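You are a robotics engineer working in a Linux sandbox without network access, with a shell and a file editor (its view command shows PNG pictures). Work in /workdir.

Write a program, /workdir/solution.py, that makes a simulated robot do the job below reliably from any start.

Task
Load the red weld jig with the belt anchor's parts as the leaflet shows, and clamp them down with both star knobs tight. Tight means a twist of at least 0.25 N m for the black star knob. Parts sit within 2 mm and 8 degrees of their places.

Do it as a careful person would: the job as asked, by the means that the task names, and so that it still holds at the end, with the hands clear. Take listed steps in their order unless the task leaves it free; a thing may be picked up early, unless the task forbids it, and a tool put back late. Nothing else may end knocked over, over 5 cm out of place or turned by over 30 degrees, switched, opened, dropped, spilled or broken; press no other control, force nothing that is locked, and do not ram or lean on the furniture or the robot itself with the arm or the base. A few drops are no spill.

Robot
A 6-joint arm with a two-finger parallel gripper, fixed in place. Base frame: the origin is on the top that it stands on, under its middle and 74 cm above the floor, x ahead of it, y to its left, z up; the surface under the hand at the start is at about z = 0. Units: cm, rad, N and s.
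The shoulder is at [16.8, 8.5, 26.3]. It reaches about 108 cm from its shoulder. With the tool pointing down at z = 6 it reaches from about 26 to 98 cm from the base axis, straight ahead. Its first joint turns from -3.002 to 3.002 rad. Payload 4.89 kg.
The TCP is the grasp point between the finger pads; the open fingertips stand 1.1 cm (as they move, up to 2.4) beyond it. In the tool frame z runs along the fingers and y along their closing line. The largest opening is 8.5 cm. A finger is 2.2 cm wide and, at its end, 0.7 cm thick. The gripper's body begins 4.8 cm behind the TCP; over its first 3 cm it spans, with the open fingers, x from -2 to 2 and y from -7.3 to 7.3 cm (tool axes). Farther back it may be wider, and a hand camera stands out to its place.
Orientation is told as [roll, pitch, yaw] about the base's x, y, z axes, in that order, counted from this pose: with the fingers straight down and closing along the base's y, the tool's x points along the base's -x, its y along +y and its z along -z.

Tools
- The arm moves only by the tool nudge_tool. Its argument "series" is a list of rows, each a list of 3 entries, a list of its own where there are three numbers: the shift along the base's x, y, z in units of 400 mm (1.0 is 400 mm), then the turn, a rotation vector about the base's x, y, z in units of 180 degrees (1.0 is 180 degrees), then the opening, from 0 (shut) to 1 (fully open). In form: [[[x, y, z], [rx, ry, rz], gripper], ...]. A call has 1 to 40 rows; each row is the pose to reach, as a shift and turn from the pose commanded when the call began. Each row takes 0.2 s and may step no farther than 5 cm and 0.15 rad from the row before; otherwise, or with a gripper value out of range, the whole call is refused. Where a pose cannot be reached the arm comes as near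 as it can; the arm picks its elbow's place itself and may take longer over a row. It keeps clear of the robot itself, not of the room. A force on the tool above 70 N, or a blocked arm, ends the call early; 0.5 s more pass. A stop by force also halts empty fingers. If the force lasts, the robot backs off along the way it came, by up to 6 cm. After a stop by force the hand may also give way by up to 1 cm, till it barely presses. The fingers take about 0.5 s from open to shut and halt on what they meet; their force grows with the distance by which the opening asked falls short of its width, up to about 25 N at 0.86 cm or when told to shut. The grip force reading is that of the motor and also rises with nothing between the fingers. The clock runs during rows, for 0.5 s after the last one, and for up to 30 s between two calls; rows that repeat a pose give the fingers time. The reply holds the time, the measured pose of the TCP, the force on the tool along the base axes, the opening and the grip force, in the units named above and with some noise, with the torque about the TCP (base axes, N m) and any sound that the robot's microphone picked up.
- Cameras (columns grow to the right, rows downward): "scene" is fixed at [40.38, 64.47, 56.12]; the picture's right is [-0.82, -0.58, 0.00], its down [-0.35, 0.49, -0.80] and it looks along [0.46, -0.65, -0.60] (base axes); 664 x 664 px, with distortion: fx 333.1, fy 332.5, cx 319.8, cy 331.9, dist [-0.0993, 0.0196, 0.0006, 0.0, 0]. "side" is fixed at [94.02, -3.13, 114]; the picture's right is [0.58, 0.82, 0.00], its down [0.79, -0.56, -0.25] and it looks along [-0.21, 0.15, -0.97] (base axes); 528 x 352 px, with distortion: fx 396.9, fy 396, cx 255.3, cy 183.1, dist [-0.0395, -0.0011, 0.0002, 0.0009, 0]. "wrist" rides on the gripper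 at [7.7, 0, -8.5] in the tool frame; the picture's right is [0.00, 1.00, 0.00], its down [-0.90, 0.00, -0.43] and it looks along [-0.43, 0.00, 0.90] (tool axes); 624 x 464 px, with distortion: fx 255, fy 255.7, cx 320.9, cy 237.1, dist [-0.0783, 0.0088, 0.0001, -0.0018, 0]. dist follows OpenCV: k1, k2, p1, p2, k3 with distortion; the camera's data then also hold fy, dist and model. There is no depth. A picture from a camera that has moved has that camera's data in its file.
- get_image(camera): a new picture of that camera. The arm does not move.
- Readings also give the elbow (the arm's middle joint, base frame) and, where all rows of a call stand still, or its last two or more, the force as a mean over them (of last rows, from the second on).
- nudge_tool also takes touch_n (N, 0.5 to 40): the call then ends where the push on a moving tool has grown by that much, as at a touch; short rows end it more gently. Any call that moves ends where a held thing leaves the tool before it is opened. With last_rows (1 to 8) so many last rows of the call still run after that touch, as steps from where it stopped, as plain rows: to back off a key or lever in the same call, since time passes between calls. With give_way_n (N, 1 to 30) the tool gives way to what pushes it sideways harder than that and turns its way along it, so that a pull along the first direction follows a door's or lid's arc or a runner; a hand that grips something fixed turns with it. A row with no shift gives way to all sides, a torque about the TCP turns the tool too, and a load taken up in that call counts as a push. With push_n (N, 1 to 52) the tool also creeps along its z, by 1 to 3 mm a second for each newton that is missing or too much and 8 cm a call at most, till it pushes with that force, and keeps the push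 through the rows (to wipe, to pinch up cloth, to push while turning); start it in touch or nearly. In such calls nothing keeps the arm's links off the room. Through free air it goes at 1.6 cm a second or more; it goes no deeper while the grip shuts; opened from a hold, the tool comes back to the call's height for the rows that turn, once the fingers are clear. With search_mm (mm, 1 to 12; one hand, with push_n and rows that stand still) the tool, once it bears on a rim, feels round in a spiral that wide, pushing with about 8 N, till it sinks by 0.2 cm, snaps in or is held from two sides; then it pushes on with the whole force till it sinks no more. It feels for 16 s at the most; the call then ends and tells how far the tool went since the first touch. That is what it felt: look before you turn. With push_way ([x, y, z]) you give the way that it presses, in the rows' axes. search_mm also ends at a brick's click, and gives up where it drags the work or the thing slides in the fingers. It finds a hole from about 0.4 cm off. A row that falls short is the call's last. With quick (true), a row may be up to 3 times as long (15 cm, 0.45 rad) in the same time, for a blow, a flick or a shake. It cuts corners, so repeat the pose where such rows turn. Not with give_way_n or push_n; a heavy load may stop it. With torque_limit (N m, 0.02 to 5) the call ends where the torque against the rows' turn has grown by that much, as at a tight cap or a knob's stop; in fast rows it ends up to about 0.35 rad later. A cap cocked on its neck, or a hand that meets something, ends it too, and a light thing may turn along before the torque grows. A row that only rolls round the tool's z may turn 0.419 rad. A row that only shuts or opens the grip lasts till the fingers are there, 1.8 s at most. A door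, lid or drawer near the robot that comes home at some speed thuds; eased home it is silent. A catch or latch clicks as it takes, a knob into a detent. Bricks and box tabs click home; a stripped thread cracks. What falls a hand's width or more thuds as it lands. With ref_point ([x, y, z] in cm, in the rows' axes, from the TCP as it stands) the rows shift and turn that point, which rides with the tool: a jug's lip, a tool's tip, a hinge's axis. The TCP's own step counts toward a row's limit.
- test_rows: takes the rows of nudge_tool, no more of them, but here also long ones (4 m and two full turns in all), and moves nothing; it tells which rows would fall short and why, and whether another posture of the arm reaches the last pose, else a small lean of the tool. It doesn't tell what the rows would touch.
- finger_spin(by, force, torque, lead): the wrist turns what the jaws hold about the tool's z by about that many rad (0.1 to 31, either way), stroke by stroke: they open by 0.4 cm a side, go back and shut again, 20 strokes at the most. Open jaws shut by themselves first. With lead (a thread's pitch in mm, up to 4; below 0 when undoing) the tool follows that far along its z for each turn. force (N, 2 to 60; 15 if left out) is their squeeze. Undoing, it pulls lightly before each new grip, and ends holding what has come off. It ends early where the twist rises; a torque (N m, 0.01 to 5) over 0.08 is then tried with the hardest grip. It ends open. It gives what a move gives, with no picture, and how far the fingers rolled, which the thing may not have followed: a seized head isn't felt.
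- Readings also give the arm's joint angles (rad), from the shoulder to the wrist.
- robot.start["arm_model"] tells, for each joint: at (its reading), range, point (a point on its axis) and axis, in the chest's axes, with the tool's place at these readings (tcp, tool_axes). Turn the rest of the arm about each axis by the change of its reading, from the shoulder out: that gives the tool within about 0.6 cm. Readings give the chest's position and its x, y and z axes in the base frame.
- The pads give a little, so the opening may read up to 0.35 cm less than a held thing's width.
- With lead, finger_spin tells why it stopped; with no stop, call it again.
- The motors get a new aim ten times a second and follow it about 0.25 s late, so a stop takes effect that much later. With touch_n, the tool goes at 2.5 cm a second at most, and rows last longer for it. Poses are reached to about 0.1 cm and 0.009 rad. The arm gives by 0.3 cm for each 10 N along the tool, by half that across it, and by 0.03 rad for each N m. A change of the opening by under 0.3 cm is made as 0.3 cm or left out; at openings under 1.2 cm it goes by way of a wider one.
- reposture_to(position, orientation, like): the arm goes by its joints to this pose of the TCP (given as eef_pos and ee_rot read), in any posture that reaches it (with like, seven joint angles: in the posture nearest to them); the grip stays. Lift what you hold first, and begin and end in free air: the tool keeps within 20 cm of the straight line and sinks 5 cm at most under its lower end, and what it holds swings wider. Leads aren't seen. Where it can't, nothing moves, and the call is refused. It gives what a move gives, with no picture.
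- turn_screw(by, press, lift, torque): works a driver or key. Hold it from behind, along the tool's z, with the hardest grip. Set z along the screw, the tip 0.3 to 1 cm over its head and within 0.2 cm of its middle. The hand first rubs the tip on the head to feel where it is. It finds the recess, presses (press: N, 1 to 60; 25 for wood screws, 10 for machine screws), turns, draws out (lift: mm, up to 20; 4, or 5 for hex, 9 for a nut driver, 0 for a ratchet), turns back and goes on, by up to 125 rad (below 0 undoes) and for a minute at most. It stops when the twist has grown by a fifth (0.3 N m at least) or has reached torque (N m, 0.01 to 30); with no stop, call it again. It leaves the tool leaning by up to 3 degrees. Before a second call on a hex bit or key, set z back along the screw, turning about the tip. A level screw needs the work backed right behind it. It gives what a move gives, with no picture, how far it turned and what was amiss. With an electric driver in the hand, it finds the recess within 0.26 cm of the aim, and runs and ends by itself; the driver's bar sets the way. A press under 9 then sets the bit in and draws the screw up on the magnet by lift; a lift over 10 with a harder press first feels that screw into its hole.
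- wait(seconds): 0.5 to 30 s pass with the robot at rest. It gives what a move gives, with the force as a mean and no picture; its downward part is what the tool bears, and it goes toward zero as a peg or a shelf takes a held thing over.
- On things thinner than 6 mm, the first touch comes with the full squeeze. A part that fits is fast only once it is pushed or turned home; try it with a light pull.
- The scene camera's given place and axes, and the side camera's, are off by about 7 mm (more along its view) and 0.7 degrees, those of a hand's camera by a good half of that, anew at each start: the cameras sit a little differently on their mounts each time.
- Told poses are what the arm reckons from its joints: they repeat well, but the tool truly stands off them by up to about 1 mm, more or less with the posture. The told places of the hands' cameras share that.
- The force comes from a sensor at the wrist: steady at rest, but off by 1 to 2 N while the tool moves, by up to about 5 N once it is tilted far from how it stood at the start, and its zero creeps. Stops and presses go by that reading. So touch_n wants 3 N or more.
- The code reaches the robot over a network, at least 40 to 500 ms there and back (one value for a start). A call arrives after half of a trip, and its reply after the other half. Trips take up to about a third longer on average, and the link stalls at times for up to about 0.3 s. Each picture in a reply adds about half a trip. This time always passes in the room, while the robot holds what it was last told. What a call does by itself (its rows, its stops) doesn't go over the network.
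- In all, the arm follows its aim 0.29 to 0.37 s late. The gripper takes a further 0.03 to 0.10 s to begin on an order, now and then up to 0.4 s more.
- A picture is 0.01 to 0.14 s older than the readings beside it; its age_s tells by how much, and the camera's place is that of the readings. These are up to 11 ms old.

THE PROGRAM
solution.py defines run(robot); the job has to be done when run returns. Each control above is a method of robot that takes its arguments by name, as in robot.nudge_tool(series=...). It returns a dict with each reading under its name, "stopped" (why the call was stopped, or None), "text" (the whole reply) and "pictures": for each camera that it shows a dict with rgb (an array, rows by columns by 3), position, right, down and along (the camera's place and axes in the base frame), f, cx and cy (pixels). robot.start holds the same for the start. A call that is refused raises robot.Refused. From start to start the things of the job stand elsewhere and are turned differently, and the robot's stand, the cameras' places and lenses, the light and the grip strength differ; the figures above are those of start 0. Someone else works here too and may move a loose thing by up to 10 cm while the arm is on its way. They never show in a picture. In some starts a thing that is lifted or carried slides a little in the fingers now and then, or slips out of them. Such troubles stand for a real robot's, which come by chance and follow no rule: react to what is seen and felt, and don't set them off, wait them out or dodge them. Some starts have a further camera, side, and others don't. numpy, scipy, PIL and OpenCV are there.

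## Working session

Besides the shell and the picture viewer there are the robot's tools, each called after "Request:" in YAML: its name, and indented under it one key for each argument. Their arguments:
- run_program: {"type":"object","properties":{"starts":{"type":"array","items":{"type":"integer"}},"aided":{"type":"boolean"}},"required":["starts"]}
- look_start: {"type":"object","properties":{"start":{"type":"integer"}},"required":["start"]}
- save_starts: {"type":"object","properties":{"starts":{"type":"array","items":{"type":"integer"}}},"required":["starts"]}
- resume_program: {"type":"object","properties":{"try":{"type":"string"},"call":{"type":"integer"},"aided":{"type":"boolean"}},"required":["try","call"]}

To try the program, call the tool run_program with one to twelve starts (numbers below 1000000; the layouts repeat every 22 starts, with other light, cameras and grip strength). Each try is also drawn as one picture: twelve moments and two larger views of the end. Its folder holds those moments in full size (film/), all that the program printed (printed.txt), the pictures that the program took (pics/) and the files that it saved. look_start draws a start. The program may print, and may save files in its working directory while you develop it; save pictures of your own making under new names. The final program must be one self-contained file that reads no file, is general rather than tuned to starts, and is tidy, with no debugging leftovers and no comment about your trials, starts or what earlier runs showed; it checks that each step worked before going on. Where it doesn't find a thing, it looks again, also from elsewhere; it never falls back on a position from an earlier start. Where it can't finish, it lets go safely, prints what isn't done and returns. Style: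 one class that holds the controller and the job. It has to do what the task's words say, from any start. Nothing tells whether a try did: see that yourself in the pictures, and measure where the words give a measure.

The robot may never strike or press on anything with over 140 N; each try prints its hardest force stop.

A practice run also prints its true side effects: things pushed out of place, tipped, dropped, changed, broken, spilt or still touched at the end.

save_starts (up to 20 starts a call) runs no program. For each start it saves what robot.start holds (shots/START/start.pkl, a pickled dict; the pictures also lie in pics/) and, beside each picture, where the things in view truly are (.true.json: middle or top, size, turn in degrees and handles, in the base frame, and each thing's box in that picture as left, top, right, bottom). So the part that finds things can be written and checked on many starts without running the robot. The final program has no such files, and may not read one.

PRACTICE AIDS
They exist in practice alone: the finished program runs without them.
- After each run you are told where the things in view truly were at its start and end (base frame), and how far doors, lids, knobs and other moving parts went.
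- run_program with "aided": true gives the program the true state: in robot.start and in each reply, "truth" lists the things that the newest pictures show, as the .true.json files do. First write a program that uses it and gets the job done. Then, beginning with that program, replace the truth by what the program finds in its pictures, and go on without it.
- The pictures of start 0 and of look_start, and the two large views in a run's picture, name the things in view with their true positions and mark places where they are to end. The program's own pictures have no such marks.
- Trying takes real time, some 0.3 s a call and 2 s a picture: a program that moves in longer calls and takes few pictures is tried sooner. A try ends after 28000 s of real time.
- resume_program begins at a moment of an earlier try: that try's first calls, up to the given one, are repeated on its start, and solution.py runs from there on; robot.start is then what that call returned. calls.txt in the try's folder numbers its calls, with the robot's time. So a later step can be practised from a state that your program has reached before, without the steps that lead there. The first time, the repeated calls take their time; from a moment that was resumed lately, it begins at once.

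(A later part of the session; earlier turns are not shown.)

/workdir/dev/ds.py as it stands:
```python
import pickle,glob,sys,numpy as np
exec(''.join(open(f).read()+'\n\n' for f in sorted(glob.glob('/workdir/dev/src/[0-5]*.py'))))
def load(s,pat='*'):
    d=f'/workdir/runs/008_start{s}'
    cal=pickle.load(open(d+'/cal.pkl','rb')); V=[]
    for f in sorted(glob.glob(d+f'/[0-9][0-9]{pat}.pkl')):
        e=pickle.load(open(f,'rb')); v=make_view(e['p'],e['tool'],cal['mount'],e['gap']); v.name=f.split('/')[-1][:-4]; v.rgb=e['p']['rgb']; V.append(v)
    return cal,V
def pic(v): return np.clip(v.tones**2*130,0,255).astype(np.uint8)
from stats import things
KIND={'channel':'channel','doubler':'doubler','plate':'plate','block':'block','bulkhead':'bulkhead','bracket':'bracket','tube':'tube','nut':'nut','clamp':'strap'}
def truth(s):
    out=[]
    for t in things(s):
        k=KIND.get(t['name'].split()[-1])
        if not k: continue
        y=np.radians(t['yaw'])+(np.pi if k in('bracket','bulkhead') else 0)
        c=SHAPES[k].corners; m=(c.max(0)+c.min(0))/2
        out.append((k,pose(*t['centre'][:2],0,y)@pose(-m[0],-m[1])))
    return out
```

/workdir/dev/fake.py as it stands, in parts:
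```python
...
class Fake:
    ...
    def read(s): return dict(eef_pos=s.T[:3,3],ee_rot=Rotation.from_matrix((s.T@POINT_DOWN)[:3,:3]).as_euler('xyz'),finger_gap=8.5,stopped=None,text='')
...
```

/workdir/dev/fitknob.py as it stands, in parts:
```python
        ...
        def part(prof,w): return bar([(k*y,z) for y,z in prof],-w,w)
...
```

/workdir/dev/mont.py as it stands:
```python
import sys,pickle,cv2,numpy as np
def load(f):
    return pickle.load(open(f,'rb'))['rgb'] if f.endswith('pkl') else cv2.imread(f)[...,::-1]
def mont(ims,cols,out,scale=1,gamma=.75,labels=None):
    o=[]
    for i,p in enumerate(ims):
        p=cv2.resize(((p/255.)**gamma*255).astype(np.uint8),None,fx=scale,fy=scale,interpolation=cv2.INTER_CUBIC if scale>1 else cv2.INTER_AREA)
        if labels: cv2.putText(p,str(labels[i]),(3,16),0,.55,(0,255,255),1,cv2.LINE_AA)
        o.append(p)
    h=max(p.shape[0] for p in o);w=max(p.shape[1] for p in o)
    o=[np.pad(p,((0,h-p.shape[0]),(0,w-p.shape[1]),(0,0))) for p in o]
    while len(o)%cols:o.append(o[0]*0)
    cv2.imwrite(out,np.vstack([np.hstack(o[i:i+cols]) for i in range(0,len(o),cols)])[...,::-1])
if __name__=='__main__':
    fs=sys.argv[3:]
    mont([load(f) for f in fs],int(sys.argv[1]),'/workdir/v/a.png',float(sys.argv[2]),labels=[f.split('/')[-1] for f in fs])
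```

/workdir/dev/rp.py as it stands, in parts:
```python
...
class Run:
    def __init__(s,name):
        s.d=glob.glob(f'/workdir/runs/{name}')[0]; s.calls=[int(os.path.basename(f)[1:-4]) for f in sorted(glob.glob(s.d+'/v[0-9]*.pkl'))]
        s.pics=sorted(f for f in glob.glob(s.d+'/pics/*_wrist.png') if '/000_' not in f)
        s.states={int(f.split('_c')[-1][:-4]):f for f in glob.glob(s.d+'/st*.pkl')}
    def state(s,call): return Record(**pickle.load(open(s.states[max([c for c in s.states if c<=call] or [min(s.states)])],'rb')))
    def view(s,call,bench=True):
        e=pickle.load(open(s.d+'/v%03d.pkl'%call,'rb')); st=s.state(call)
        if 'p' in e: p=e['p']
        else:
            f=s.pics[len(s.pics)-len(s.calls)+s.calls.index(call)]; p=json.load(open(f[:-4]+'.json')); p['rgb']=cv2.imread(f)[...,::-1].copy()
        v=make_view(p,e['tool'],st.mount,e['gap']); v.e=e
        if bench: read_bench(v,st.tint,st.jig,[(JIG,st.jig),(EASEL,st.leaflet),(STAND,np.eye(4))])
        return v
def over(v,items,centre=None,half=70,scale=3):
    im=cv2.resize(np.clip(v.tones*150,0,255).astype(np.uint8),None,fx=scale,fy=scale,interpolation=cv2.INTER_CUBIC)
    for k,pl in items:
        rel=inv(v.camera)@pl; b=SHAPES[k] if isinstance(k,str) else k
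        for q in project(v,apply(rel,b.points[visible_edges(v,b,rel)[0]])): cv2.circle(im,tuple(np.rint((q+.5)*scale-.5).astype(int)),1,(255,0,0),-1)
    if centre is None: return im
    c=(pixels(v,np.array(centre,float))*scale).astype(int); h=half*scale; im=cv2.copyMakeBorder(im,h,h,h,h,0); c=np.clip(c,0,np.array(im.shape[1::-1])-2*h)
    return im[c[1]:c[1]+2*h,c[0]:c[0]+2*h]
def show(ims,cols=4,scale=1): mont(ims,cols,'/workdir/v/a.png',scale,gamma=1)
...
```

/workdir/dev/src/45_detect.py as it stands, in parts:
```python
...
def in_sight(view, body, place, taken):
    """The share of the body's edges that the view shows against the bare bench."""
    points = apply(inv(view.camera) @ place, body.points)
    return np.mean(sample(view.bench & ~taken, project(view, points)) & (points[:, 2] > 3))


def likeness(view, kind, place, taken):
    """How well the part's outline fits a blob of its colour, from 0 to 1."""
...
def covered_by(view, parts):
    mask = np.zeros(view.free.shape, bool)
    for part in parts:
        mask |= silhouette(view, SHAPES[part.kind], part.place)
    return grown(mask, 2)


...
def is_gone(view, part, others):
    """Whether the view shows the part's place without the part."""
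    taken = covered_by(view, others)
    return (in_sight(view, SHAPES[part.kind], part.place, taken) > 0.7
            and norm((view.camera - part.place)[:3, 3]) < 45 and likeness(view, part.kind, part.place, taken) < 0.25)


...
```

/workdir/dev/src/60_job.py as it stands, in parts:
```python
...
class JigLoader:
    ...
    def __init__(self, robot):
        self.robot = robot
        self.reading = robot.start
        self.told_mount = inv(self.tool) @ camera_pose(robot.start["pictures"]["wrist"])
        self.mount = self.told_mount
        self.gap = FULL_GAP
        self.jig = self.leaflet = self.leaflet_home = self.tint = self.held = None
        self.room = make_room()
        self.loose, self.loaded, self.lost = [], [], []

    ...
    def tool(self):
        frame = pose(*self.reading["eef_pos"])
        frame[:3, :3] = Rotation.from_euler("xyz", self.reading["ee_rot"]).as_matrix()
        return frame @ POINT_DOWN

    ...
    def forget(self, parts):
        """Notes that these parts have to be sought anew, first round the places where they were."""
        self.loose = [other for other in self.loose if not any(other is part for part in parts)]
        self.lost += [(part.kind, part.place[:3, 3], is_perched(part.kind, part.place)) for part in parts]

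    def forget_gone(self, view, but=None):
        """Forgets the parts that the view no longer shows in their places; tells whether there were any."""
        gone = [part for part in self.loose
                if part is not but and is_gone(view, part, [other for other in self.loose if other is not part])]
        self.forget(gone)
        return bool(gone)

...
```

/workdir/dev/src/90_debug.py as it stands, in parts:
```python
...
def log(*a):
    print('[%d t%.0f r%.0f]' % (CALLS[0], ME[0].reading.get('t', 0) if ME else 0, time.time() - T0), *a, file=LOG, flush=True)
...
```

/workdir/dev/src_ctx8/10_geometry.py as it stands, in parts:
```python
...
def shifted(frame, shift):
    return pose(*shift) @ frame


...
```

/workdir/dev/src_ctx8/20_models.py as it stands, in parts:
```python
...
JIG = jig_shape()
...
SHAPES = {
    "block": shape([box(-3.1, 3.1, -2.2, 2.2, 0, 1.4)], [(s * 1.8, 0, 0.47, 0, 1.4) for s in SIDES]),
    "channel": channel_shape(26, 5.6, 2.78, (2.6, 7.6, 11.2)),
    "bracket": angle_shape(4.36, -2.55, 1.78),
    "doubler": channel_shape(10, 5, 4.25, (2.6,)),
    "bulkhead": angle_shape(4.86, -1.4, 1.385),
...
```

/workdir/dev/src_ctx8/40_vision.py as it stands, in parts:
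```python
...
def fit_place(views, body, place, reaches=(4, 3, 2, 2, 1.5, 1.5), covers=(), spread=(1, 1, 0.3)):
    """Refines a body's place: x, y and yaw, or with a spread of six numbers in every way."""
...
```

View /workdir/v/a.png

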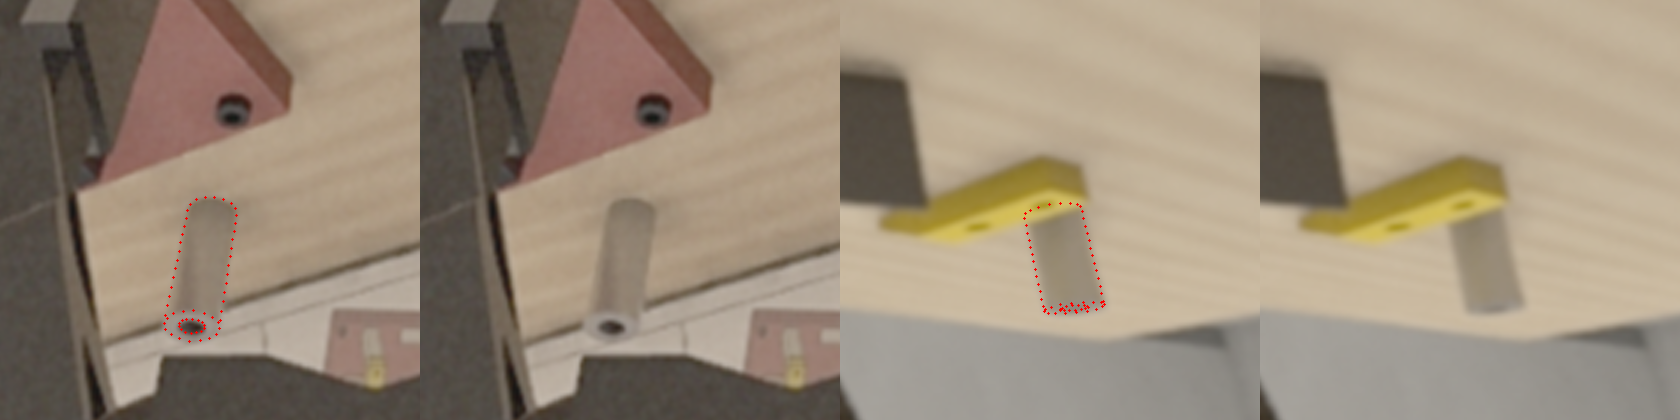

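```bash
cd /workdir/dev; python3 - <<'E'
s=open('rp.py').read()
s=s.replace("        s.states=","""        if len(s.pics)!=len(s.calls):
            import re
            extra=[int(c)+1 for c in re.findall(r'\\[(\\d+) [^\\]]*\\]   reopen',open(s.d+'/log.txt').read())]
            if len(s.pics)==len(s.calls)+len(extra): s.pics=[p for p,c in zip(s.pics,sorted(s.calls+extra)) if c not in extra]
        s.states=""",1)
open('rp.py','w').write(s)
E
cat > t50.py <<'E'
from rp import *
import re
rng=np.random.default_rng(0); there=[]; gone=[]
for name in sys.argv[1:]:
  for d in sorted(glob.glob('/workdir/runs/'+name)):
    R=Run(os.path.basename(d)); log=open(d+'/log.txt').read()
    for m in re.finditer(r'\[(\d+) [^\]]*\]   seen (\w+) (.*)',log):
        call=int(m[1])
        if call not in R.calls: continue
        v=R.view(call); parts=[Record(kind=k,place=p) for k,p in v.e['loose']]
        for p in parts:
            others=[o for o in parts if o is not p]; taken=covered_by(v,others); b=SHAPES[p.kind]
            sup=lambda pl: fit_place([v],b,pl,(2,1.5),v.fixtures,(.1,.1,.02))[1]
            if in_sight(v,b,p.place,taken)>0.7 and norm((v.camera-p.place)[:3,3])<45:
                l=likeness(v,p.kind,p.place,taken)
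                if l<0.25: print(os.path.basename(d),call,p.kind,'like %.2f sup %.2f dist %.0f'%(l,sup(p.place),norm((v.camera-p.place)[:3,3])),flush=True)
                q=shifted(p.place,[*rng.normal(size=2)*6,0])
                if norm((q-p.place)[:3,3])>4 and in_sight(v,b,q,taken)>0.7 and likeness(v,p.kind,q,taken)<0.25: gone.append(sup(q))
print('bare',len(gone),np.percentile(gone,[50,90,99,100]))
E
export OMP_NUM_THREADS=1 OPENBLAS_NUM_THREADS=1; python3 t50.py '037_start5*' '037_start6[0-6]' > a.txt 2>&1 & python3 t50.py '037_start6[7-9]' '037_start7*' > b.txt 2>&1; wait; cat a.txt b.txt; python3 sm.py '037_*' | cut -c1-260
```

```text
037_start59 25 block like 0.20 sup 0.78 dist 22
037_start59 25 block like 0.20 sup 0.78 dist 22
037_start59 25 block like 0.20 sup 0.78 dist 22
037_start60 52 tube like 0.00 sup 0.89 dist 38
037_start60 58 tube like 0.00 sup 0.89 dist 38
037_start60 64 tube like 0.00 sup 0.90 dist 38
037_start60 70 tube like 0.00 sup 0.88 dist 38
037_start60 76 tube like 0.00 sup 0.93 dist 38
037_start60 82 tube like 0.00 sup 0.91 dist 38
037_start60 88 tube like 0.00 sup 0.91 dist 38
037_start60 94 tube like 0.00 sup 0.89 dist 38
bare 161 [0.02219447 0.0779515  0.14952448 0.24967986]
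037_start68 124 tube like 0.13 sup 0.64 dist 32
037_start68 130 tube like 0.11 sup 0.60 dist 32
037_start70 164 tube like 0.07 sup 0.65 dist 37
037_start70 170 tube like 0.08 sup 0.62 dist 37
037_start70 176 tube like 0.07 sup 0.60 dist 37
037_start70 182 tube like 0.07 sup 0.65 dist 37
037_start70 188 tube like 0.08 sup 0.67 dist 37
037_start70 194 tube like 0.07 sup 0.64 dist 37
037_start70 200 tube like 0.09 sup 0.66 dist 37
037_start70 206 tube like 0.07 sup 0.68 dist 37
bare 173 [0.01848104 0.06077396 0.18525286 0.25631202]
== 037_start59 [343 t1154 r1521] END
  23  | find 19 -> 19 min 0.38
  25 0 block | seen block ('0.00', ([0., 0.]), (-0.0))
  25 0 block | seen block ('0.00', ([0., 0.]), (-0.0))
  25 0 block | seen block ('0.00', ([0., 0.]), (-0.0))
  205 13 nut | pick nut [ 67.17 -15.4 ] lean 0 w 1.9 skew -0.4 gap 4.4 cost 4.0 lee 7.6 park
  221 13 nut | find ['nut'] -> [('nut', [79.8, -11.1], 0.73)]
  296 17 knob | spin 4.451 strokes: 4 stopped: the twist at the wrist rose to the torque asked for
  299 18 knob | pick knob [ 17.19 -30.56] lean 9 w 3.7 skew 0.0 gap 5.5 cost 2.6 lee 5.3 park
  315 18 knob | find ['knob'] -> [('knob', [19.9, -37.6], 0.73)]
  333 18 knob | lower True calls 2 left 0.71 aside [ 0.16 -0.08]
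  338 18 knob | spin 4.451 strokes: 4 stopped: the twist at the wrist rose to the torque asked for
  341 18 knob | seat knob [0.04 0.01 0.03] yaw 3.1 sup 0.79
  min {'seen': 0.0, 'hold': 0.61, 'seat': 0.71}
== 037_start60 [94 t202 r354] END
  23  | find 19 -> 19 min 0.37
  46 1 block | SETBACK Setback('the fingers did not close on the block')
  50 1 block | find ['block', 'bulkhead', 'tube', 'knob'] -> [('block', [46.3, -5.2], 0.89), ('bulkhead', [52.4, -5.7], 0.74), ('knob', [37.7, -7.8], 0.74), ('tube', [44.8, 21.7], 0.45)]
  52 1 block | SETBACK Setback('things round the block have moved')
  56 1 block | find ['tube'] -> [('tube', [44.8, 21.7], 0.75)]
  58 1 block | SETBACK Setback('things round the block have moved')
  62 1 block | find ['tube'] -> [('tube', [44.8, 21.6], 0.75)]
  64 1 block | SETBACK Setback('things round the block have moved')
  68 1 block | find ['tube'] -> [('tube', [44.8, 21.7], 0.74)]
  70 1 block | SETBACK Setback('things round the block have moved')
  74 1 block | find ['tube'] -> [('tube', [44.8, 21.7], 0.77)]
  76 1 block | SETBACK Setback('things round the block have moved')
  80 1 block | find ['tube'] -> [('tube', [44.8, 21.7], 0.75)]
  82 1 block | SETBACK Setback('things round the block have moved')
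  86 1 block | find ['tube'] -> [('tube', [44.8, 21.7], 0.74)]
  88 1 block | SETBACK Setback('things round the block have moved')
  92 1 block | find ['tube'] -> [('tube', [44.8, 21.7], 0.75)]
  94 1 block | SETBACK Setback('things round the block have moved')
  min {'seen': 0.83, 'hold': 0.79, 'seat': 0.89}
== 037_start61 [413 t1268 r1589] END
  23  | find 19 -> 18 min 0.51
  37 1 block | pick block [ 20.71 -20.04] lean 38 w 6.2 skew 0.0 gap 8.0 cost 4.7 lee 7.0 park
  53 1 block | find ['block', 'nut'] -> [('block', [43.6, 0.9], 0.75), ('nut', [78.6, -10.1], 0.59)]
  66 1 block | lower True calls 3 left 0.05 aside [-0.02 0.11]
  106 4 bracket | hold bracket sup 0.91 d [-0.55 -0.08 0.07] [ 0. -0.1 0.2] gap 0.24
  120 5 doubler | SLIP doubler in jig [-26.87 8.03 11.79]
  122 5 doubler | SETBACK Setback('the doubler slipped from the fingers')
  130 5 doubler | find ['doubler'] -> [('doubler', [73.9, -49.5], 0.56)]
  158 7 bulkhead | pick bulkhead [ 93.28 -34.2 ] lean 9 w 0.2 skew 0.2 gap 2.5 cost 2.9 lee 20.5 park
  174 7 bulkhead | find ['bulkhead'] -> [('bulkhead', [66.3, -50.0], 0.6)]
  189 7 bulkhead | lower True calls 5 left -0.01 aside [-0.03 -0.17]
  297 15 strap | SLIP strap in jig [ 36.05 -17.31 11.66]
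  299 15 strap | SETBACK Setback('the strap slipped from the fingers')
  307 15 strap | find ['strap'] -> [('strap', [43.2, 9.4], 0.86, 'DOWN', [-0.0, -0.0, 1.0])]
  321 16 strap | pick strap [43.2 9.38] lean 45 w 2.2 skew 0.0 gap 4.0 cost 9.5 lee 19.5 park
  337 16 strap | find ['strap'] -> [('strap', [45.1, 13.0], 0.82, 'DOWN', [-0.0, -1.0, -0.0])]
  337 16 strap | pick strap [45.14 13.03] lean 58 w 2.2 skew 0.0 gap 4.0 cost 8.4 lee 17.2 park
  353 16 strap | find ['strap'] -> [('strap', [43.7, 15.1], 0.85)]
  386 17 knob | spin 4.416 strokes: 4 stopped: the twist at the wrist rose to the torque asked for
  408 18 knob | spin 5.323 strokes: 4 stopped: the twist at the wrist rose to the torque asked for
  min {'seen': 0.53, 'hold': 0.62, 'seat': 0.66}
== 037_start62 [341 t1083 r1463] END
  23  | find 19 -> 19 min 0.49
  46 1 block | SETBACK Setback('the fingers did not close on the block')
  50 1 block | find ['block', 'tube', 'knob'] -> [('block', [87.0, -14.2], 0.73), ('knob', [77.3, -17.2], 0.68), ('tube', [98.7, -29.1], 0.54)]
  146 7 bulkhead | lower True calls 2 left 0.06 aside [-0.02 -0.01]
  203 11 nut | lower True calls 2 left -0.03 aside [-0.05 -0.12]
  232 13 nut | lower True calls 2 left -0.06 aside [-0.01 -0.13]
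  276 16 strap | lower True calls 3 left 0.11 aside [-0.01 -0.11]
  298 17 knob | spin 4.8 strokes: 4 stopped: the twist at the wrist rose to the torque asked for
  301 18 knob | pick knob [ 77.27 -17.16] lean 0 w 3.7 skew -0.4 gap 5.9 cost 2.7 lee 7.2 park
  317 18 knob | find ['knob'] -> [('knob', [82.1, -1.7], 0.73)]
  336 18 knob | spin 3.91 strokes: 4 stopped: the twist at the wrist rose to the torque asked for
  min {'seen': 0.53, 'hold': 0.56, 'seat': 0.74}
== 037_start65 [384 t1254 r1541] END
  23  | find 19 -> 19 min 0.45
  42 1 block | SETBACK Setback('the fingers did not close on the block')
  46 1 block | find ['block'] -> [('block', [48.7, -87.4], 0.9)]
  88 4 bracket | pick bracket [ 27.22 -95.31] lean 24 w 0.2 skew -0.8 gap 4.4 cost 4.3 lee 5.0 park
  104 4 bracket | find ['bracket'] -> [('bracket', [46.3, -34.7], 0.72)]
  130 5 doubler | lower True calls 2 left 0.07 aside [0.07 0.08]
  145 6 bulkhead | lower True calls 2 left 0.01 aside [ 0.15 -0.02]
  161 7 bulkhead | lower True calls 3 left 0.04 aside [ 0.02 -0. ]
  234 13 nut | pick nut [ 10.06 -22.82] lean 38 w 1.9 skew -0.6 gap 4.4 cost 4.6 lee 4.7 park
  250 13 nut | find ['nut'] -> [('nut', [30.3, -33.2], 0.77)]
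  325 17 knob | spin 4.398 strokes: 4 stopped: the twist at the wrist rose to the torque asked for
  374 18 knob | lower True calls 9 left 0.67 aside [0.15 0.17]
  379 18 knob | spin 4.485 strokes: 4 stopped: the twist at the wrist rose to the torque asked for
  min {'seen': 0.45, 'hold': 0.56, 'seat': 0.73}
== 037_start66 [431 t1361 r1646] END
  23  | find 19 -> 19 min 0.51
  30 0 block | SLIP block in jig [-18.15 1.69 10.88]
  32 0 block | SETBACK Setback('the block slipped from the fingers')
  40 0 block | find ['block'] -> [('block', [49.4, 8.5], 0.84)]
  54 1 block | pick block [80.61 30.26] lean 0 w 6.2 skew 0.0 gap 8.0 cost 2.2 lee 5.0 park
  70 1 block | find ['block'] -> [('block', [83.7, 32.1], 0.81)]
  123 4 bracket | SETBACK Setback('the leaflet stood in the way')
  144 5 doubler | SLIP doubler in jig [-24.18 9.6 12.2 ]
  146 5 doubler | SETBACK Setback('the doubler slipped from the fingers')
  154 5 doubler | find ['doubler'] -> [('doubler', [40.2, 10.5], 0.5)]
  183 6 bulkhead | lower True calls 4 left 0.06 aside [0.06 0.08]
  200 7 bulkhead | lower True calls 4 left 0.01 aside [0.03 0.1 ]
  273 13 nut | pick nut [50.65 22.12] lean 0 w 1.9 skew -0.6 gap 4.4 cost 3.3 lee 7.8 park
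  289 13 nut | find ['nut'] -> [('nut', [45.4, 5.2], 0.72)]
  354 17 knob | SETBACK Setback('the fingers did not close on the knob')
  358 17 knob | find ['knob'] -> [('knob', [48.9, 3.1], 0.75)]
  377 17 knob | spin 4.416 strokes: 4 stopped: the twist at the wrist rose to the torque asked for
  380 18 knob | pick knob [89.58 45.34] lean 9 w 3.7 skew 0.0 gap 5.5 cost 2.6 lee 6.1 park
  396 18 knob | find ['knob'] -> [('knob', [73.9, 44.8], 0.74)]
  415 18 knob | spin 4.416 strokes: 4 stopped: the twist at the wrist rose to the torque asked for
  418 18 knob | seat knob [0.04 0.03 0.02] yaw -3.4 sup 0.80
  min {'seen': 0.48, 'hold': 0.65, 'seat': 0.7}
== 037_start67 [375 t1214 r1503] END
  23  | find 19 -> 19 min 0.41
  158 9 tube | hold tube sup 0.94 d [ 0.64 -0.02 0.26] [-0. 9.2 -0. ] gap 1.85
  181 9 tube | lower False calls 20 left 5.64 aside [0.14 0.13]
  205 9 tube | lower False calls 20 left 5.58 aside [0.26 0.15]
  215 9 tube | find ['tube'] -> [('tube', [62.8, 32.0], 0.75)]
  238 10 nut | hold nut sup 0.84 d [-0.04 -0. 0.41] [ 0. 1.1 -0.1] gap 1.88
  282 13 nut | hold nut sup 0.79 d [ 0.13 0.02 -0.2 ] [ 0. 5.3 -0. ] gap 1.91
  348 17 knob | spin 4.468 strokes: 4 stopped: the twist at the wrist rose to the torque asked for
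  351 17 knob | seat knob [0. 0. 0.01] yaw -3.5 sup 0.84
  370 18 knob | spin 4.485 strokes: 4 stopped: the twist at the wrist rose to the torque asked for
  min {'seen': 0.49, 'hold': 0.65, 'seat': 0.66}
== 037_start68 [367 t1142 r1511] END
  23  | find 19 -> 19 min 0.48
  28 0 block | SETBACK Setback('the fingers did not close on the block')
  32 0 block | find ['block', 'nut', 'strap'] -> [('block', [49.4, 4.4], 0.85), ('strap', [59.3, 2.9], 0.81), ('nut', [44.8, -10.0], 0.74)]
  48 1 block | seen block ('0.37', ([-0.02, -0. ]), (-0.0))
  69 2 channel | hold channel sup 0.71 d [0.05 0.1 0.64] [0.1 0.1 0. ] gap 5.6
  90 4 bracket | pick bracket [ 99.69 -47.55] lean 38 w 0.2 skew -0.4 gap 3.0 cost 4.2 lee 6.4 park
  97 4 bracket | SLIP bracket in jig [-39.61 -9.13 9.45]
  99 4 bracket | SETBACK Setback('the bracket slipped from the fingers')
  108 4 bracket | find ['bracket'] -> [('bracket', [98.5, -47.7], 0.63)]
  124 5 doubler | SETBACK Setback('things round the doubler have moved')
  128 5 doubler | find ['tube'] -> [('tube', [57.8, -39.9], 0.69)]
  130 5 doubler | SETBACK Setback('things round the doubler have moved')
  134 5 doubler | find ['tube'] -> [('tube', [57.8, -39.9], 0.72)]
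  162 7 bulkhead | pick bulkhead [ 81.95 -62.53] lean 24 w 0.2 skew -1.0 gap 5.7 cost 4.6 lee 5.8 park
  178 7 bulkhead | find ['bulkhead'] -> [('bulkhead', [71.8, -55.0], 0.64)]
  208 9 tube | seen tube ('0.38', ([-0.06, -0.06]), (0.2))
  318 16 strap | lower True calls 4 left 0.12 aside [0.01 0.03]
  340 17 knob | spin 4.451 strokes: 4 stopped: the twist at the wrist rose to the torque asked for
  362 18 knob | spin 4.451 strokes: 4 stopped: the twist at the wrist rose to the torque asked for
  min {'seen': 0.37, 'hold': 0.55, 'seat': 0.68}
== 037_start69 [357 t1149 r1420] END
  23  | find 19 -> 19 min 0.41
  79 4 bracket | pick bracket [93.12 42.1 ] lean 31 w 0.2 skew -0.8 gap 4.4 cost 4.6 lee 6.4 park
  95 4 bracket | find ['bracket'] -> [('bracket', [45.2, -14.8], 0.66)]
  146 7 bulkhead | SETBACK Setback('the fingers did not close on the bulkhead')
  150 7 bulkhead | find ['bulkhead', 'nut', 'knob'] -> [('bulkhead', [93.0, 38.9], 0.65), ('knob', [89.4, 28.2], 0.72), ('nut', [102.3, 42.0], 0.51)]
  164 7 bulkhead | lower True calls 4 left 0.03 aside [0.13 0.04]
  169 8 tube | seen tube ('0.36', ([-0.03, 0.03]), (-0.0))
  237 13 nut | pick nut [102.25 42.02] lean 45 w 1.9 skew 0.0 gap 3.7 cost 4.3 lee 4.9 park
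  239 13 nut | SETBACK Setback('things round the nut have moved')
  239 13 nut | pick nut [102.39 42.22] lean 45 w 1.9 skew -0.2 gap 4.1 cost 4.2 lee 6.2 park
  255 13 nut | find ['nut'] -> [('nut', [52.7, -1.8], 0.64)]
  330 17 knob | spin 4.381 strokes: 4 stopped: the twist at the wrist rose to the torque asked for
  352 18 knob | spin 4.381 strokes: 4 stopped: the twist at the wrist rose to the torque asked for
  min {'seen': 0.36, 'hold': 0.57, 'seat': 0.65}
== 037_start70 [206 t715 r994] END
  23  | find 19 -> 19 min 0.34
  35 0 block | lower True calls 2 left 0.05 aside [0.02 0.04]
  57 2 channel | SETBACK Setback('the fingers did not close on the channel')
  61 2 channel | find ['channel', 'tube'] -> [('channel', [78.9, -17.8], 0.46)]
  65 2 channel | find ['tube'] -> [('tube', [77.3, -9.8], 0.49)]
  86 3 bracket | SLIP bracket in jig [22.87 5.16 14.38]
  88 3 bracket | SETBACK Setback('the bracket slipped from the fingers')
  96 3 bracket | pick bracket [ 46.7 -13.64] lean 8 w 4.4 skew 0.0 gap 6.2 cost -0.7 lee 10.2 park
  103 3 bracket | SLIP bracket in jig [18.08 4.24 13.31]
  105 3 bracket | SETBACK Setback('the bracket slipped from the fingers')
  113 3 bracket | find ['bracket'] -> [('bracket', [47.2, -10.9], 0.67, 'DOWN', [-0.0, 0.7, 0.7])]
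  113 3 bracket | pick bracket [ 79.58 -55.27] lean 17 w 0.2 skew -0.6 gap 3.6 cost 3.8 lee 5.0 park
  129 3 bracket | find ['bracket', 'nut'] -> [('bracket', [53.2, 4.7], 0.57), ('nut', [40.1, -18.1], 0.4)]
  143 4 bracket | pick bracket [ 47.22 -10.91] lean 45 w 4.4 skew 0.0 gap 5.7 cost 19.2 lee 18.2 park
  151 4 bracket | SLIP bracket in jig [20.76 -6.74 14.58]
  153 4 bracket | SETBACK Setback('the bracket slipped from the fingers')
  162 4 bracket | find ['bracket'] -> [('bracket', [51.4, -5.0], 0.69, 'DOWN', [-0.0, 0.7, 0.7])]
  162 4 bracket | pick bracket [51.38 -4.98] lean 45 w 4.4 skew 0.0 gap 5.7 cost 14.1 lee 4.6 park
  164 4 bracket | SETBACK Setback('things round the bracket have moved')
  168 4 bracket | find ['tube'] -> [('tube', [36.4, 10.9], 0.66)]
  168 4 bracket | pick bracket [51.45 -4.96] lean 45 w 4.4 skew 0.0 gap 5.7 cost 13.9 lee 4.8 park
  170 4 bracket | SETBACK Setback('things round the bracket have moved')
  174 4 bracket | find ['tube'] -> [('tube', [36.4, 10.9], 0.65)]
  174 4 bracket | pick bracket [51.36 -5.04] lean 45 w 4.4 skew 0.0 gap 5.7 cost 14.2 lee 4.6 park
  176 4 bracket | SETBACK Setback('things round the bracket have moved')
  180 4 bracket | find ['tube'] -> [('tube', [36.4, 10.8], 0.68)]
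  180 4 bracket | pick bracket [51.42 -5.02] lean 45 w 4.4 skew 0.0 gap 5.7 cost 13.9 lee 4.9 park
  182 4 bracket | SETBACK Setback('things round the bracket have moved')
  186 4 bracket | find ['tube'] -> [('tube', [36.4, 10.9], 0.67)]
  186 4 bracket | pick bracket [51.39 -4.99] lean 45 w 4.4 skew 0.0 gap 5.7 cost 14.0 lee 4.7 park
  188 4 bracket | SETBACK Setback('things round the bracket have moved')
  192 4 bracket | find ['tube'] -> [('tube', [36.4, 10.9], 0.66)]
  192 4 bracket | pick bracket [51.36 -4.98] lean 45 w 4.4 skew 0.0 gap 5.7 cost 14.2 lee 4.5 park
  194 4 bracket | SETBACK Setback('things round the bracket have moved')
  198 4 bracket | find ['tube'] -> [('tube', [36.4, 10.9], 0.68)]
  198 4 bracket | pick bracket [51.4 -5.01] lean 45 w 4.4 skew 0.0 gap 5.7 cost 13.9 lee 4.8 park
  200 4 bracket | SETBACK Setback('things round the bracket have moved')
  204 4 bracket | find ['tube'] -> [('tube', [36.4, 10.9], 0.64)]
  204 4 bracket | pick bracket [51.36 -5.04] lean 45 w 4.4 skew 0.0 gap 5.7 cost 14.2 lee 4.6 park
  206 4 bracket | SETBACK Setback('things round the bracket have moved')
  min {'seen': 0.63, 'hold': 0.67, 'seat': 0.76}
== 037_start71 [366 t1191 r1497] END
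  23  | find 19 -> 19 min 0.50
  63 2 channel | lower True calls 2 left 0.15 aside [0.02 0.03]
  124 6 bulkhead | lower True calls 6 left 0.15 aside [0.11 0.17]
  127 7 bulkhead | pick bulkhead [ 69.64 -61.39] lean 17 w 0.2 skew 0.8 gap 4.4 cost 4.1 lee 6.1 park
  143 7 bulkhead | find ['bulkhead'] -> [('bulkhead', [68.8, -49.8], 0.51)]
  156 7 bulkhead | lower True calls 3 left -0.07 aside [ 0.07 -0.16]
  213 11 nut | lower True calls 2 left 0.03 aside [ 0. -0.12]
  272 16 strap | pick strap [101.44 -44.34] lean 52 w 2.2 skew -0.4 gap 5.1 cost 4.7 lee 6.8 park
  288 16 strap | find ['strap'] -> [('strap', [46.4, -2.1], 0.85)]
  321 17 knob | spin 4.451 strokes: 4 stopped: the twist at the wrist rose to the torque asked for
  324 18 knob | pick knob [ 80.19 -63.78] lean 17 w 3.7 skew 0.0 gap 5.5 cost 2.9 lee 5.0 park
  326 18 knob | SETBACK Setback('things round the knob have moved')
  326 18 knob | pick knob [ 80.2 -63.86] lean 24 w 3.7 skew 0.0 gap 5.5 cost 3.1 lee 5.3 park
  342 18 knob | find ['knob'] -> [('knob', [69.1, -49.7], 0.7)]
  361 18 knob | spin 4.451 strokes: 4 stopped: the twist at the wrist rose to the torque asked for
  min {'seen': 0.52, 'hold': 0.54, 'seat': 0.75}
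== 037_start72 [372 t1182 r1537] END
  23  | find 19 -> 19 min 0.44
  79 4 bracket | pick bracket [82.22 50.4 ] lean 17 w 0.2 skew 0.4 gap 3.0 cost 3.5 lee 4.7 park
  95 4 bracket | find ['bracket'] -> [('bracket', [59.4, -6.5], 0.61)]
  222 13 nut | pick nut [80.5 61.19] lean 31 w 1.9 skew 0.4 gap 4.4 cost 4.0 lee 4.7 park
  238 13 nut | find ['nut'] -> [('nut', [75.4, 40.5], 0.6)]
  294 17 knob | pick knob [31.45 8.32] lean 17 w 3.7 skew 0.0 gap 5.5 cost 2.9 lee 10.5 park
  310 17 knob | find ['knob'] -> [('knob', [45.7, 5.1], 0.68)]
  329 17 knob | spin 4.52 strokes: 4 stopped: the twist at the wrist rose to the torque asked for
  332 18 knob | pick knob [98.43 45.47] lean 38 w 3.7 skew 0.0 gap 5.5 cost 3.7 lee 4.5 park
  348 18 knob | find ['knob'] -> [('knob', [71.0, 47.5], 0.66)]
  367 18 knob | spin 4.433 strokes: 4 stopped: the twist at the wrist rose to the torque asked for
  370 18 knob | seat knob [0.03 0.04 0. ] yaw 3.4 sup 0.80
  min {'seen': 0.47, 'hold': 0.5, 'seat': 0.65}
```

```bash
cd /workdir/dev; python3 - <<'E'
p='src/45_detect.py'; s=open(p).read()
s=s.replace('''    taken = covered_by(view, others)
    return (in_sight(view, SHAPES[part.kind], part.place, taken) > 0.7
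            and norm((view.camera - part.place)[:3, 3]) < 45 and likeness(view, part.kind, part.place, taken) < 0.25)
''','''    body, taken = SHAPES[part.kind], covered_by(view, others)
    return (in_sight(view, body, part.place, taken) > 0.7 and norm((view.camera - part.place)[:3, 3]) < 45
            and likeness(view, part.kind, part.place, taken) < 0.25
            and fit_place([view], body, part.place, (2, 1.5), view.fixtures, (0.1, 0.1, 0.02))[1] < 0.4)
''')
open(p,'w').write(s)
p='src/60_job.py'; s=open(p).read()
s=s.replace('''        """Forgets the parts that the view no longer shows in their places; tells whether there were any."""
        gone = [part for part in self.loose
                if part is not but and is_gone(view, part, [other for other in self.loose if other is not part])]
        self.forget(gone)
''','''        """Forgets the parts that the view no longer shows, each place once only; tells whether there were any."""
        gone = [part for part in self.loose
                if part is not but and all(norm((part.place - place)[:3, 3]) > 1 for place in self.doubted)
                and is_gone(view, part, [other for other in self.loose if other is not part])]
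        self.doubted += [part.place for part in gone]
        self.forget(gone)
''')
s=s.replace("self.loose, self.loaded, self.lost = [], [], []","self.loose, self.loaded, self.lost, self.doubted = [], [], [], []")
open(p,'w').write(s)
E
sed -n '/LOAD 9 tube/,/LOAD 10/p' ../runs/037_start67/log.txt | cut -c1-250 | head -40; sed -n '/LOAD 18/,$p' ../runs/037_start65/log.txt | cut -c1-250 | head -60; ls ../runs/037_start67/*hold.jpg
```

```text
[149 t375 r542] LOAD 9 tube
[149 t375 r546]  pick tube [18.97 -4.58] lean 45 w 2.0 skew 0.0 gap 3.8 cost 2.4 lee 8.4 direct
[151 t383 r554]   seen tube ('0.65', array([ 0.03, -0.02]), np.float64(-0.0))
[153 t385 r558]   guarded end F [2.8, -0.5, -1.1] gap 3.76
[156 t394 r564]  picked gap 1.85 F [2.4, -0.1, -3.0]
[158 t398 r572]   hold tube sup 0.94 d [ 0.64 -0.02  0.26] [-0.   9.2 -0. ] gap 1.85
[160 t400 r578]   hold tube sup 0.81 d [-0.   -0.01 -0.  ] [-0.  0. -0.] gap 1.85
[160 t400 r578]   jig [ 0.   -0.03 -0.03] [ 0.  0. -0.]
[162 t402 r584]   ! nudge_tool eef_pos: [52.26, 15.03, 13.6] ft_force: [2.0, -0.3, -0.3] ft_torque: [0.18, 0.37, 0.13] finger_gap: 1.85 finger_force: 44.6 stopped in row 9: TOUCH
[163 t405 r588]   ! nudge_tool eef_pos: [52.26, 15.03, 13.6] ft_force: [2.4, -0.4, -0.4] ft_torque: [0.22, 0.42, 0.15] finger_gap: 1.85 finger_force: 44.5 stopped in row 9: TOUCH
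[164 t407 r591]   ! nudge_tool eef_pos: [52.36, 14.92, 13.63] ft_force: [2.2, -0.3, 0.2] ft_torque: [0.19, 0.36, 0.14] finger_gap: 1.85 finger_force: 45.3 stopped in row 9: TOUCH
[165 t410 r594]   ! nudge_tool eef_pos: [52.17, 15.14, 13.57] ft_force: [2.2, -0.4, 0.0] ft_torque: [0.18, 0.37, 0.14] finger_gap: 1.85 finger_force: 45.0 stopped in row 9: TOUCH
[166 t412 r598]   ! nudge_tool eef_pos: [52.47, 14.83, 13.61] ft_force: [2.6, -0.8, 0.0] ft_torque: [0.18, 0.37, 0.15] finger_gap: 1.85 finger_force: 44.7 stopped in row 9: TOUCH
[167 t415 r601]   ! nudge_tool eef_pos: [52.09, 15.23, 13.56] ft_force: [2.1, -0.2, -0.3] ft_torque: [0.19, 0.4, 0.15] finger_gap: 1.85 finger_force: 45.1 stopped in row 9: TOUCH
[168 t418 r604]   ! nudge_tool eef_pos: [52.08, 15.02, 13.6] ft_force: [2.3, 0.0, -0.1] ft_torque: [0.13, 0.35, 0.16] finger_gap: 1.85 finger_force: 44.9 stopped in row 9: TOUCH
[169 t420 r609]   ! nudge_tool eef_pos: [52.4, 15.06, 13.62] ft_force: [2.2, 0.0, -0.2] ft_torque: [0.16, 0.37, 0.16] finger_gap: 1.85 finger_force: 45.2 stopped in row 9: TOUCH
[170 t423 r613]   ! nudge_tool eef_pos: [52.23, 14.88, 13.6] ft_force: [2.4, -0.7, 0.1] ft_torque: [0.21, 0.37, 0.13] finger_gap: 1.85 finger_force: 44.6 stopped in row 9: TOUCH
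[171 t425 r617]   ! nudge_tool eef_pos: [52.3, 15.15, 13.61] ft_force: [1.9, -0.4, -0.3] ft_torque: [0.2, 0.34, 0.11] finger_gap: 1.85 finger_force: 45.1 stopped in row 9: TOUCH
[172 t428 r621]   ! nudge_tool eef_pos: [52.08, 14.88, 13.6] ft_force: [1.9, -0.1, -0.5] ft_torque: [0.17, 0.36, 0.15] finger_gap: 1.85 finger_force: 44.7 stopped in row 9: TOUCH
[173 t430 r625]   ! nudge_tool eef_pos: [52.46, 15.21, 13.62] ft_force: [1.7, -0.2, -0.4] ft_torque: [0.19, 0.36, 0.13] finger_gap: 1.85 finger_force: 45.2 stopped in row 9: TOUCH
[174 t433 r628]   ! nudge_tool eef_pos: [52.05, 15.09, 13.54] ft_force: [2.9, -0.1, -0.3] ft_torque: [0.15, 0.45, 0.2] finger_gap: 1.85 finger_force: 44.5 stopped in row 9: TOUCH
[175 t435 r631]   ! nudge_tool eef_pos: [52.48, 14.96, 13.62] ft_force: [2.1, -0.4, -0.4] ft_torque: [0.17, 0.38, 0.13] finger_gap: 1.85 finger_force: 45.2 stopped in row 9: TOUCH
[176 t438 r635]   ! nudge_tool eef_pos: [52.34, 14.78, 13.6] ft_force: [2.4, -0.5, -0.7] ft_torque: [0.18, 0.35, 0.13] finger_gap: 1.85 finger_force: 44.6 stopped in row 9: TOUCH
[177 t440 r638]   ! nudge_tool eef_pos: [52.19, 15.26, 13.55] ft_force: [2.2, -0.5, 0.1] ft_torque: [0.19, 0.36, 0.14] finger_gap: 1.85 finger_force: 44.6 stopped in row 9: TOUCH
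[178 t443 r641]   ! nudge_tool eef_pos: [51.96, 14.95, 13.58] ft_force: [2.4, -0.2, -0.4] ft_torque: [0.16, 0.41, 0.16] finger_gap: 1.85 finger_force: 45.5 stopped in row 9: TOUCH
[179 t446 r644]   ! nudge_tool eef_pos: [52.49, 15.11, 13.6] ft_force: [1.7, 0.1, -0.2] ft_torque: [0.12, 0.31, 0.14] finger_gap: 1.85 finger_force: 44.7 stopped in row 9: TOUCH
[180 t448 r647]   ! nudge_tool eef_pos: [52.17, 14.81, 13.61] ft_force: [2.2, -0.2, -0.9] ft_torque: [0.17, 0.35, 0.13] finger_gap: 1.85 finger_force: 45.0 stopped in row 9: TOUCH
[181 t451 r652]   ! nudge_tool eef_pos: [52.28, 15.23, 13.59] ft_force: [1.8, -0.6, -0.5] ft_torque: [0.23, 0.34, 0.09] finger_gap: 1.85 finger_force: 44.2 stopped in row 9: TOUCH
[181 t454 r652]   lower False calls 20 left 5.64 aside [0.14 0.13]
[184 t457 r661]   hold tube sup 0.79 d [ 0.   -0.01  0.  ] [-0. -0. -0.] gap 1.85
[184 t457 r661]   jig [ 0.   -0.03 -0.  ] [0. 0. 0.]
[186 t459 r667]   ! nudge_tool eef_pos: [52.28, 15.09, 13.59] ft_force: [1.8, -0.4, -0.3] ft_torque: [0.22, 0.35, 0.12] finger_gap: 1.85 finger_force: 44.4 stopped in row 9: TOUCH
[187 t461 r671]   ! nudge_tool eef_pos: [52.27, 15.1, 13.59] ft_force: [1.8, 0.0, -0.1] ft_torque: [0.14, 0.36, 0.15] finger_gap: 1.85 finger_force: 44.6 stopped in row 9: TOUCH
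[188 t464 r675]   ! nudge_tool eef_pos: [52.36, 15.01, 13.59] ft_force: [1.8, 0.0, -0.5] ft_torque: [0.16, 0.38, 0.12] finger_gap: 1.85 finger_force: 45.1 stopped in row 9: TOUCH
[189 t467 r679]   ! nudge_tool eef_pos: [52.16, 15.2, 13.56] ft_force: [2.4, -0.2, -0.3] ft_torque: [0.19, 0.4, 0.14] finger_gap: 1.85 finger_force: 44.8 stopped in row 10: TOUCH
[190 t469 r683]   ! nudge_tool eef_pos: [52.45, 14.9, 13.62] ft_force: [2.1, 0.0, -0.7] ft_torque: [0.13, 0.32, 0.13] finger_gap: 1.85 finger_force: 44.4 stopped in row 9: TOUCH
[191 t472 r686]   ! nudge_tool eef_pos: [52.1, 15.3, 13.56] ft_force: [2.1, -0.1, -0.6] ft_torque: [0.17, 0.37, 0.14] finger_gap: 1.85 finger_force: 45.0 stopped in row 10: TOUCH
[192 t475 r689]   ! nudge_tool eef_pos: [52.17, 15.1, 13.58] ft_force: [2.3, -0.2, -0.3] ft_torque: [0.16, 0.36, 0.15] finger_gap: 1.85 finger_force: 44.7 stopped in row 9: TOUCH
[193 t477 r693]   ! nudge_tool eef_pos: [52.42, 15.16, 13.59] ft_force: [2.2, 0.0, -0.3] ft_torque: [0.14, 0.39, 0.16] finger_gap: 1.85 finger_force: 45.0 stopped in row 9: TOUCH
[194 t480 r697]   ! nudge_tool eef_pos: [52.31, 14.95, 13.61] ft_force: [2.7, 0.1, -0.4] ft_torque: [0.14, 0.4, 0.2] finger_gap: 1.85 finger_force: 45.0 stopped in row 9: TOUCH
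[328 t953 r1239] LOAD 18 knob
[328 t953 r1239]  pick knob [ 48.68 -24.53] lean 0 w 3.7 skew 0.0 gap 5.5 cost 0.0 lee 19.0 direct
[330 t958 r1245]   seen knob ('0.74', array([-0.06, -0.01]), np.float64(-0.4))
[332 t960 r1249]   guarded end F [0.3, 0.4, 0.1] gap 5.52
[335 t970 r1258]  picked gap 3.76 F [0.2, 0.6, -0.9]
[337 t973 r1265]   hold knob sup 0.56 d [ 0.03 -0.05  0.  ] [ 0.  0. -0.] gap 3.76
[337 t973 r1265]   jig [-0.05  0.   -0.03] [ 0.  0. -0.]
[340 t976 r1272]   ! nudge_tool eef_pos: [35.98, -45.72, 11.23] ft_force: [-1.8, 2.6, -0.6] ft_torque: [0.03, 0.04, -0.03] finger_gap: 3.72 finger_force: 35.1 stopped in row 8: TOUCH
[342 t982 r1279]   guarded end F [0.3, 0.6, -0.6] gap 3.72
[344 t988 r1287]   ! nudge_tool eef_pos: [36.15, -45.81, 11.45] ft_force: [0.1, 0.4, 0.4] ft_torque: [-0.11, 0.02, 0.02] finger_gap: 3.72 finger_force: 35.0 stopped in row 8: TOUCH
[346 t994 r1294]   guarded end F [0.0, 0.6, -0.4] gap 3.72
[348 t1000 r1302]   ! nudge_tool eef_pos: [35.93, -45.75, 11.35] ft_force: [0.3, 1.4, 0.3] ft_torque: [-0.07, 0.0, 0.01] finger_gap: 3.72 finger_force: 34.9 stopped in row 9: TOUCH
[350 t1006 r1309]   guarded end F [0.0, 0.8, -1.0] gap 3.72
[352 t1012 r1317]   ! nudge_tool eef_pos: [36.28, -45.79, 11.43] ft_force: [0.2, 0.5, 0.7] ft_torque: [-0.11, 0.04, 0.01] finger_gap: 3.72 finger_force: 34.7 stopped in row 8: TOUCH
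[354 t1017 r1324]   guarded end F [0.0, 0.9, -1.2] gap 3.72
[356 t1024 r1331]   ! nudge_tool eef_pos: [35.77, -45.78, 11.44] ft_force: [-0.1, 0.7, 0.8] ft_torque: [-0.12, -0.02, -0.01] finger_gap: 3.72 finger_force: 34.7 stopped in row 8: TOUCH
[358 t1029 r1336]   guarded end F [-0.2, 0.5, -0.6] gap 3.72
[360 t1036 r1344]   ! nudge_tool eef_pos: [35.97, -45.92, 11.42] ft_force: [0.2, 0.8, 0.9] ft_torque: [-0.13, 0.02, 0.0] finger_gap: 3.72 finger_force: 34.8 stopped in row 8: TOUCH
[362 t1041 r1350]   guarded end F [0.2, 0.8, -0.6] gap 3.72
[364 t1047 r1357]   ! nudge_tool eef_pos: [35.99, -45.69, 11.3] ft_force: [-2.3, 0.3, -0.5] ft_torque: [-0.06, 0.01, -0.01] finger_gap: 3.72 finger_force: 34.8 stopped in row 8: TOUCH
[366 t1053 r1363]   guarded end F [-0.1, 0.7, -0.8] gap 3.72
[368 t1060 r1370]   ! nudge_tool eef_pos: [36.05, -45.86, 11.44] ft_force: [0.2, 1.0, 0.7] ft_torque: [-0.16, 0.03, 0.01] finger_gap: 3.72 finger_force: 34.6 stopped in row 7: TOUCH
[370 t1065 r1375]   guarded end F [0.4, 0.5, -0.6] gap 3.72
[372 t1071 r1383]   ! nudge_tool eef_pos: [35.97, -45.68, 11.15] ft_force: [0.0, 0.9, 0.2] ft_torque: [-0.17, 0.05, 0.0] finger_gap: 3.72 finger_force: 35.0 stopped in row 9: TOUCH
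[374 t1077 r1389]   ! nudge_tool eef_pos: [35.84, -45.63, 11.09] ft_force: [1.8, 1.6, -1.5] ft_torque: [-0.2, 0.3, 0.0] finger_gap: 3.72 finger_force: 34.7 stopped in row 4: TOUCH
[374 t1078 r1389]   lower True calls 9 left 0.67 aside [0.15 0.17]
[377 t1081 r1438]   ! finger_spin eef_pos: [35.98, -45.63, 10.93] ft_force: [-0.1, 0.5, 0.0] mean force: [0.05, 0.62, 0.1] ft_torque: [-0.1, -0.01, 0.0] finger_gap: 5.52 finger_force: 0.1 fingers rolled: 16.406 strokes: 6
[378 t1146 r1489]   ! finger_spin eef_pos: [35.91, -45.6, 10.7] ft_force: [0.1, 0.9, 0.0] mean force: [0.0, 0.82, -0.06] ft_torque: [-0.14, 0.02, -0.01] finger_gap: 5.52 finger_force: 0.0 fingers rolled: 15.708 strokes: 6
[379 t1210 r1533]   ! finger_spin eef_pos: [35.94, -45.65, 10.7] ft_force: [0.1, 0.8, 0.1] mean force: [-0.1, 0.83, -0.04] ft_torque: [-0.15, 0.03, -0.01] finger_gap: 5.52 finger_force: 0.2 fingers rolled: 4.485 strokes: 4 stopped: the twist at the w
[382 t1252 r1537]   jig [-0.03  0.02  0.  ] [ 0.   0.  -0.1]
[382 t1252 r1537]   seat knob [-0.02  0.    0.01] yaw -3.0 sup 0.73
[384 t1254 r1541] END
../runs/037_start67/o032_hold.jpg
../runs/037_start67/o046_hold.jpg
../runs/037_start67/o060_hold.jpg
../runs/037_start67/o074_hold.jpg
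../runs/037_start67/o088_hold.jpg
../runs/037_start67/o102_hold.jpg
../runs/037_start67/o116_hold.jpg
../runs/037_start67/o130_hold.jpg
../runs/037_start67/o144_hold.jpg
../runs/037_start67/o158_hold.jpg
../runs/037_start67/o160_hold.jpg
../runs/037_start67/o184_hold.jpg
../runs/037_start67/o224_hold.jpg
../runs/037_start67/o238_hold.jpg
../runs/037_start67/o240_hold.jpg
../runs/037_start67/o254_hold.jpg
../runs/037_start67/o268_hold.jpg
../runs/037_start67/o282_hold.jpg
../runs/037_start67/o296_hold.jpg
../runs/037_start67/o310_hold.jpg
../runs/037_start67/o324_hold.jpg
../runs/037_start67/o338_hold.jpg
../runs/037_start67/o360_hold.jpg
```

```bash
cd /workdir/dev; cat > t51.py <<'E'
from rp import *
R=Run('037_start67'); ims=[]
for c in (158,160,184):
    v=R.view(c); e=v.e; st=R.state(c); h=e['hold']
    if c==158: h=R.view(160).e['hold']
    pl=v.tool@h; print(c,(inv(st.jig)@pl).round(2), v.tool.round(2))
    ims.append(over(v,[('tube',pl),(JIG,st.jig)],pl[:3,3],70,4)); 
for c in (158,160,184):
    v=R.view(c); ims.append(over(v,[],(v.tool@R.view(160).e['hold'])[:3,3],70,4))
show(ims,3)
E
python3 t51.py
```

```text
158 [[ 0.7   0.71  0.    2.57]
 [-0.7   0.69 -0.16  0.67]
 [-0.11  0.11  0.99 11.26]
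 [ 0.    0.    0.    1.  ]] [[-5.000e-01  7.100e-01 -5.000e-01  5.225e+01]
 [ 5.100e-01  7.000e-01  5.000e-01  1.503e+01]
 [ 7.000e-01 -1.000e-02 -7.100e-01  1.556e+01]
 [ 0.000e+00  0.000e+00  0.000e+00  1.000e+00]]
160 [[ 0.71  0.7   0.    2.55]
 [-0.7   0.71 -0.    0.  ]
 [-0.   -0.    1.   11.05]
 [ 0.    0.    0.    1.  ]] [[-0.57  0.71 -0.41 52.22]
 [ 0.58  0.71  0.41 15.03]
 [ 0.58 -0.   -0.81 15.53]
 [ 0.    0.    0.    1.  ]]
184 [[ 7.000e-01  7.100e-01  0.000e+00  2.580e+00]
 [-7.100e-01  7.000e-01  0.000e+00  3.000e-02]
 [ 0.000e+00 -1.000e-02  1.000e+00  1.109e+01]
 [ 0.000e+00  0.000e+00  0.000e+00  1.000e+00]] [[-0.57  0.71 -0.41 52.2 ]
 [ 0.58  0.7   0.41 15.1 ]
 [ 0.58 -0.   -0.82 15.58]
 [ 0.    0.    0.    1.  ]]
```

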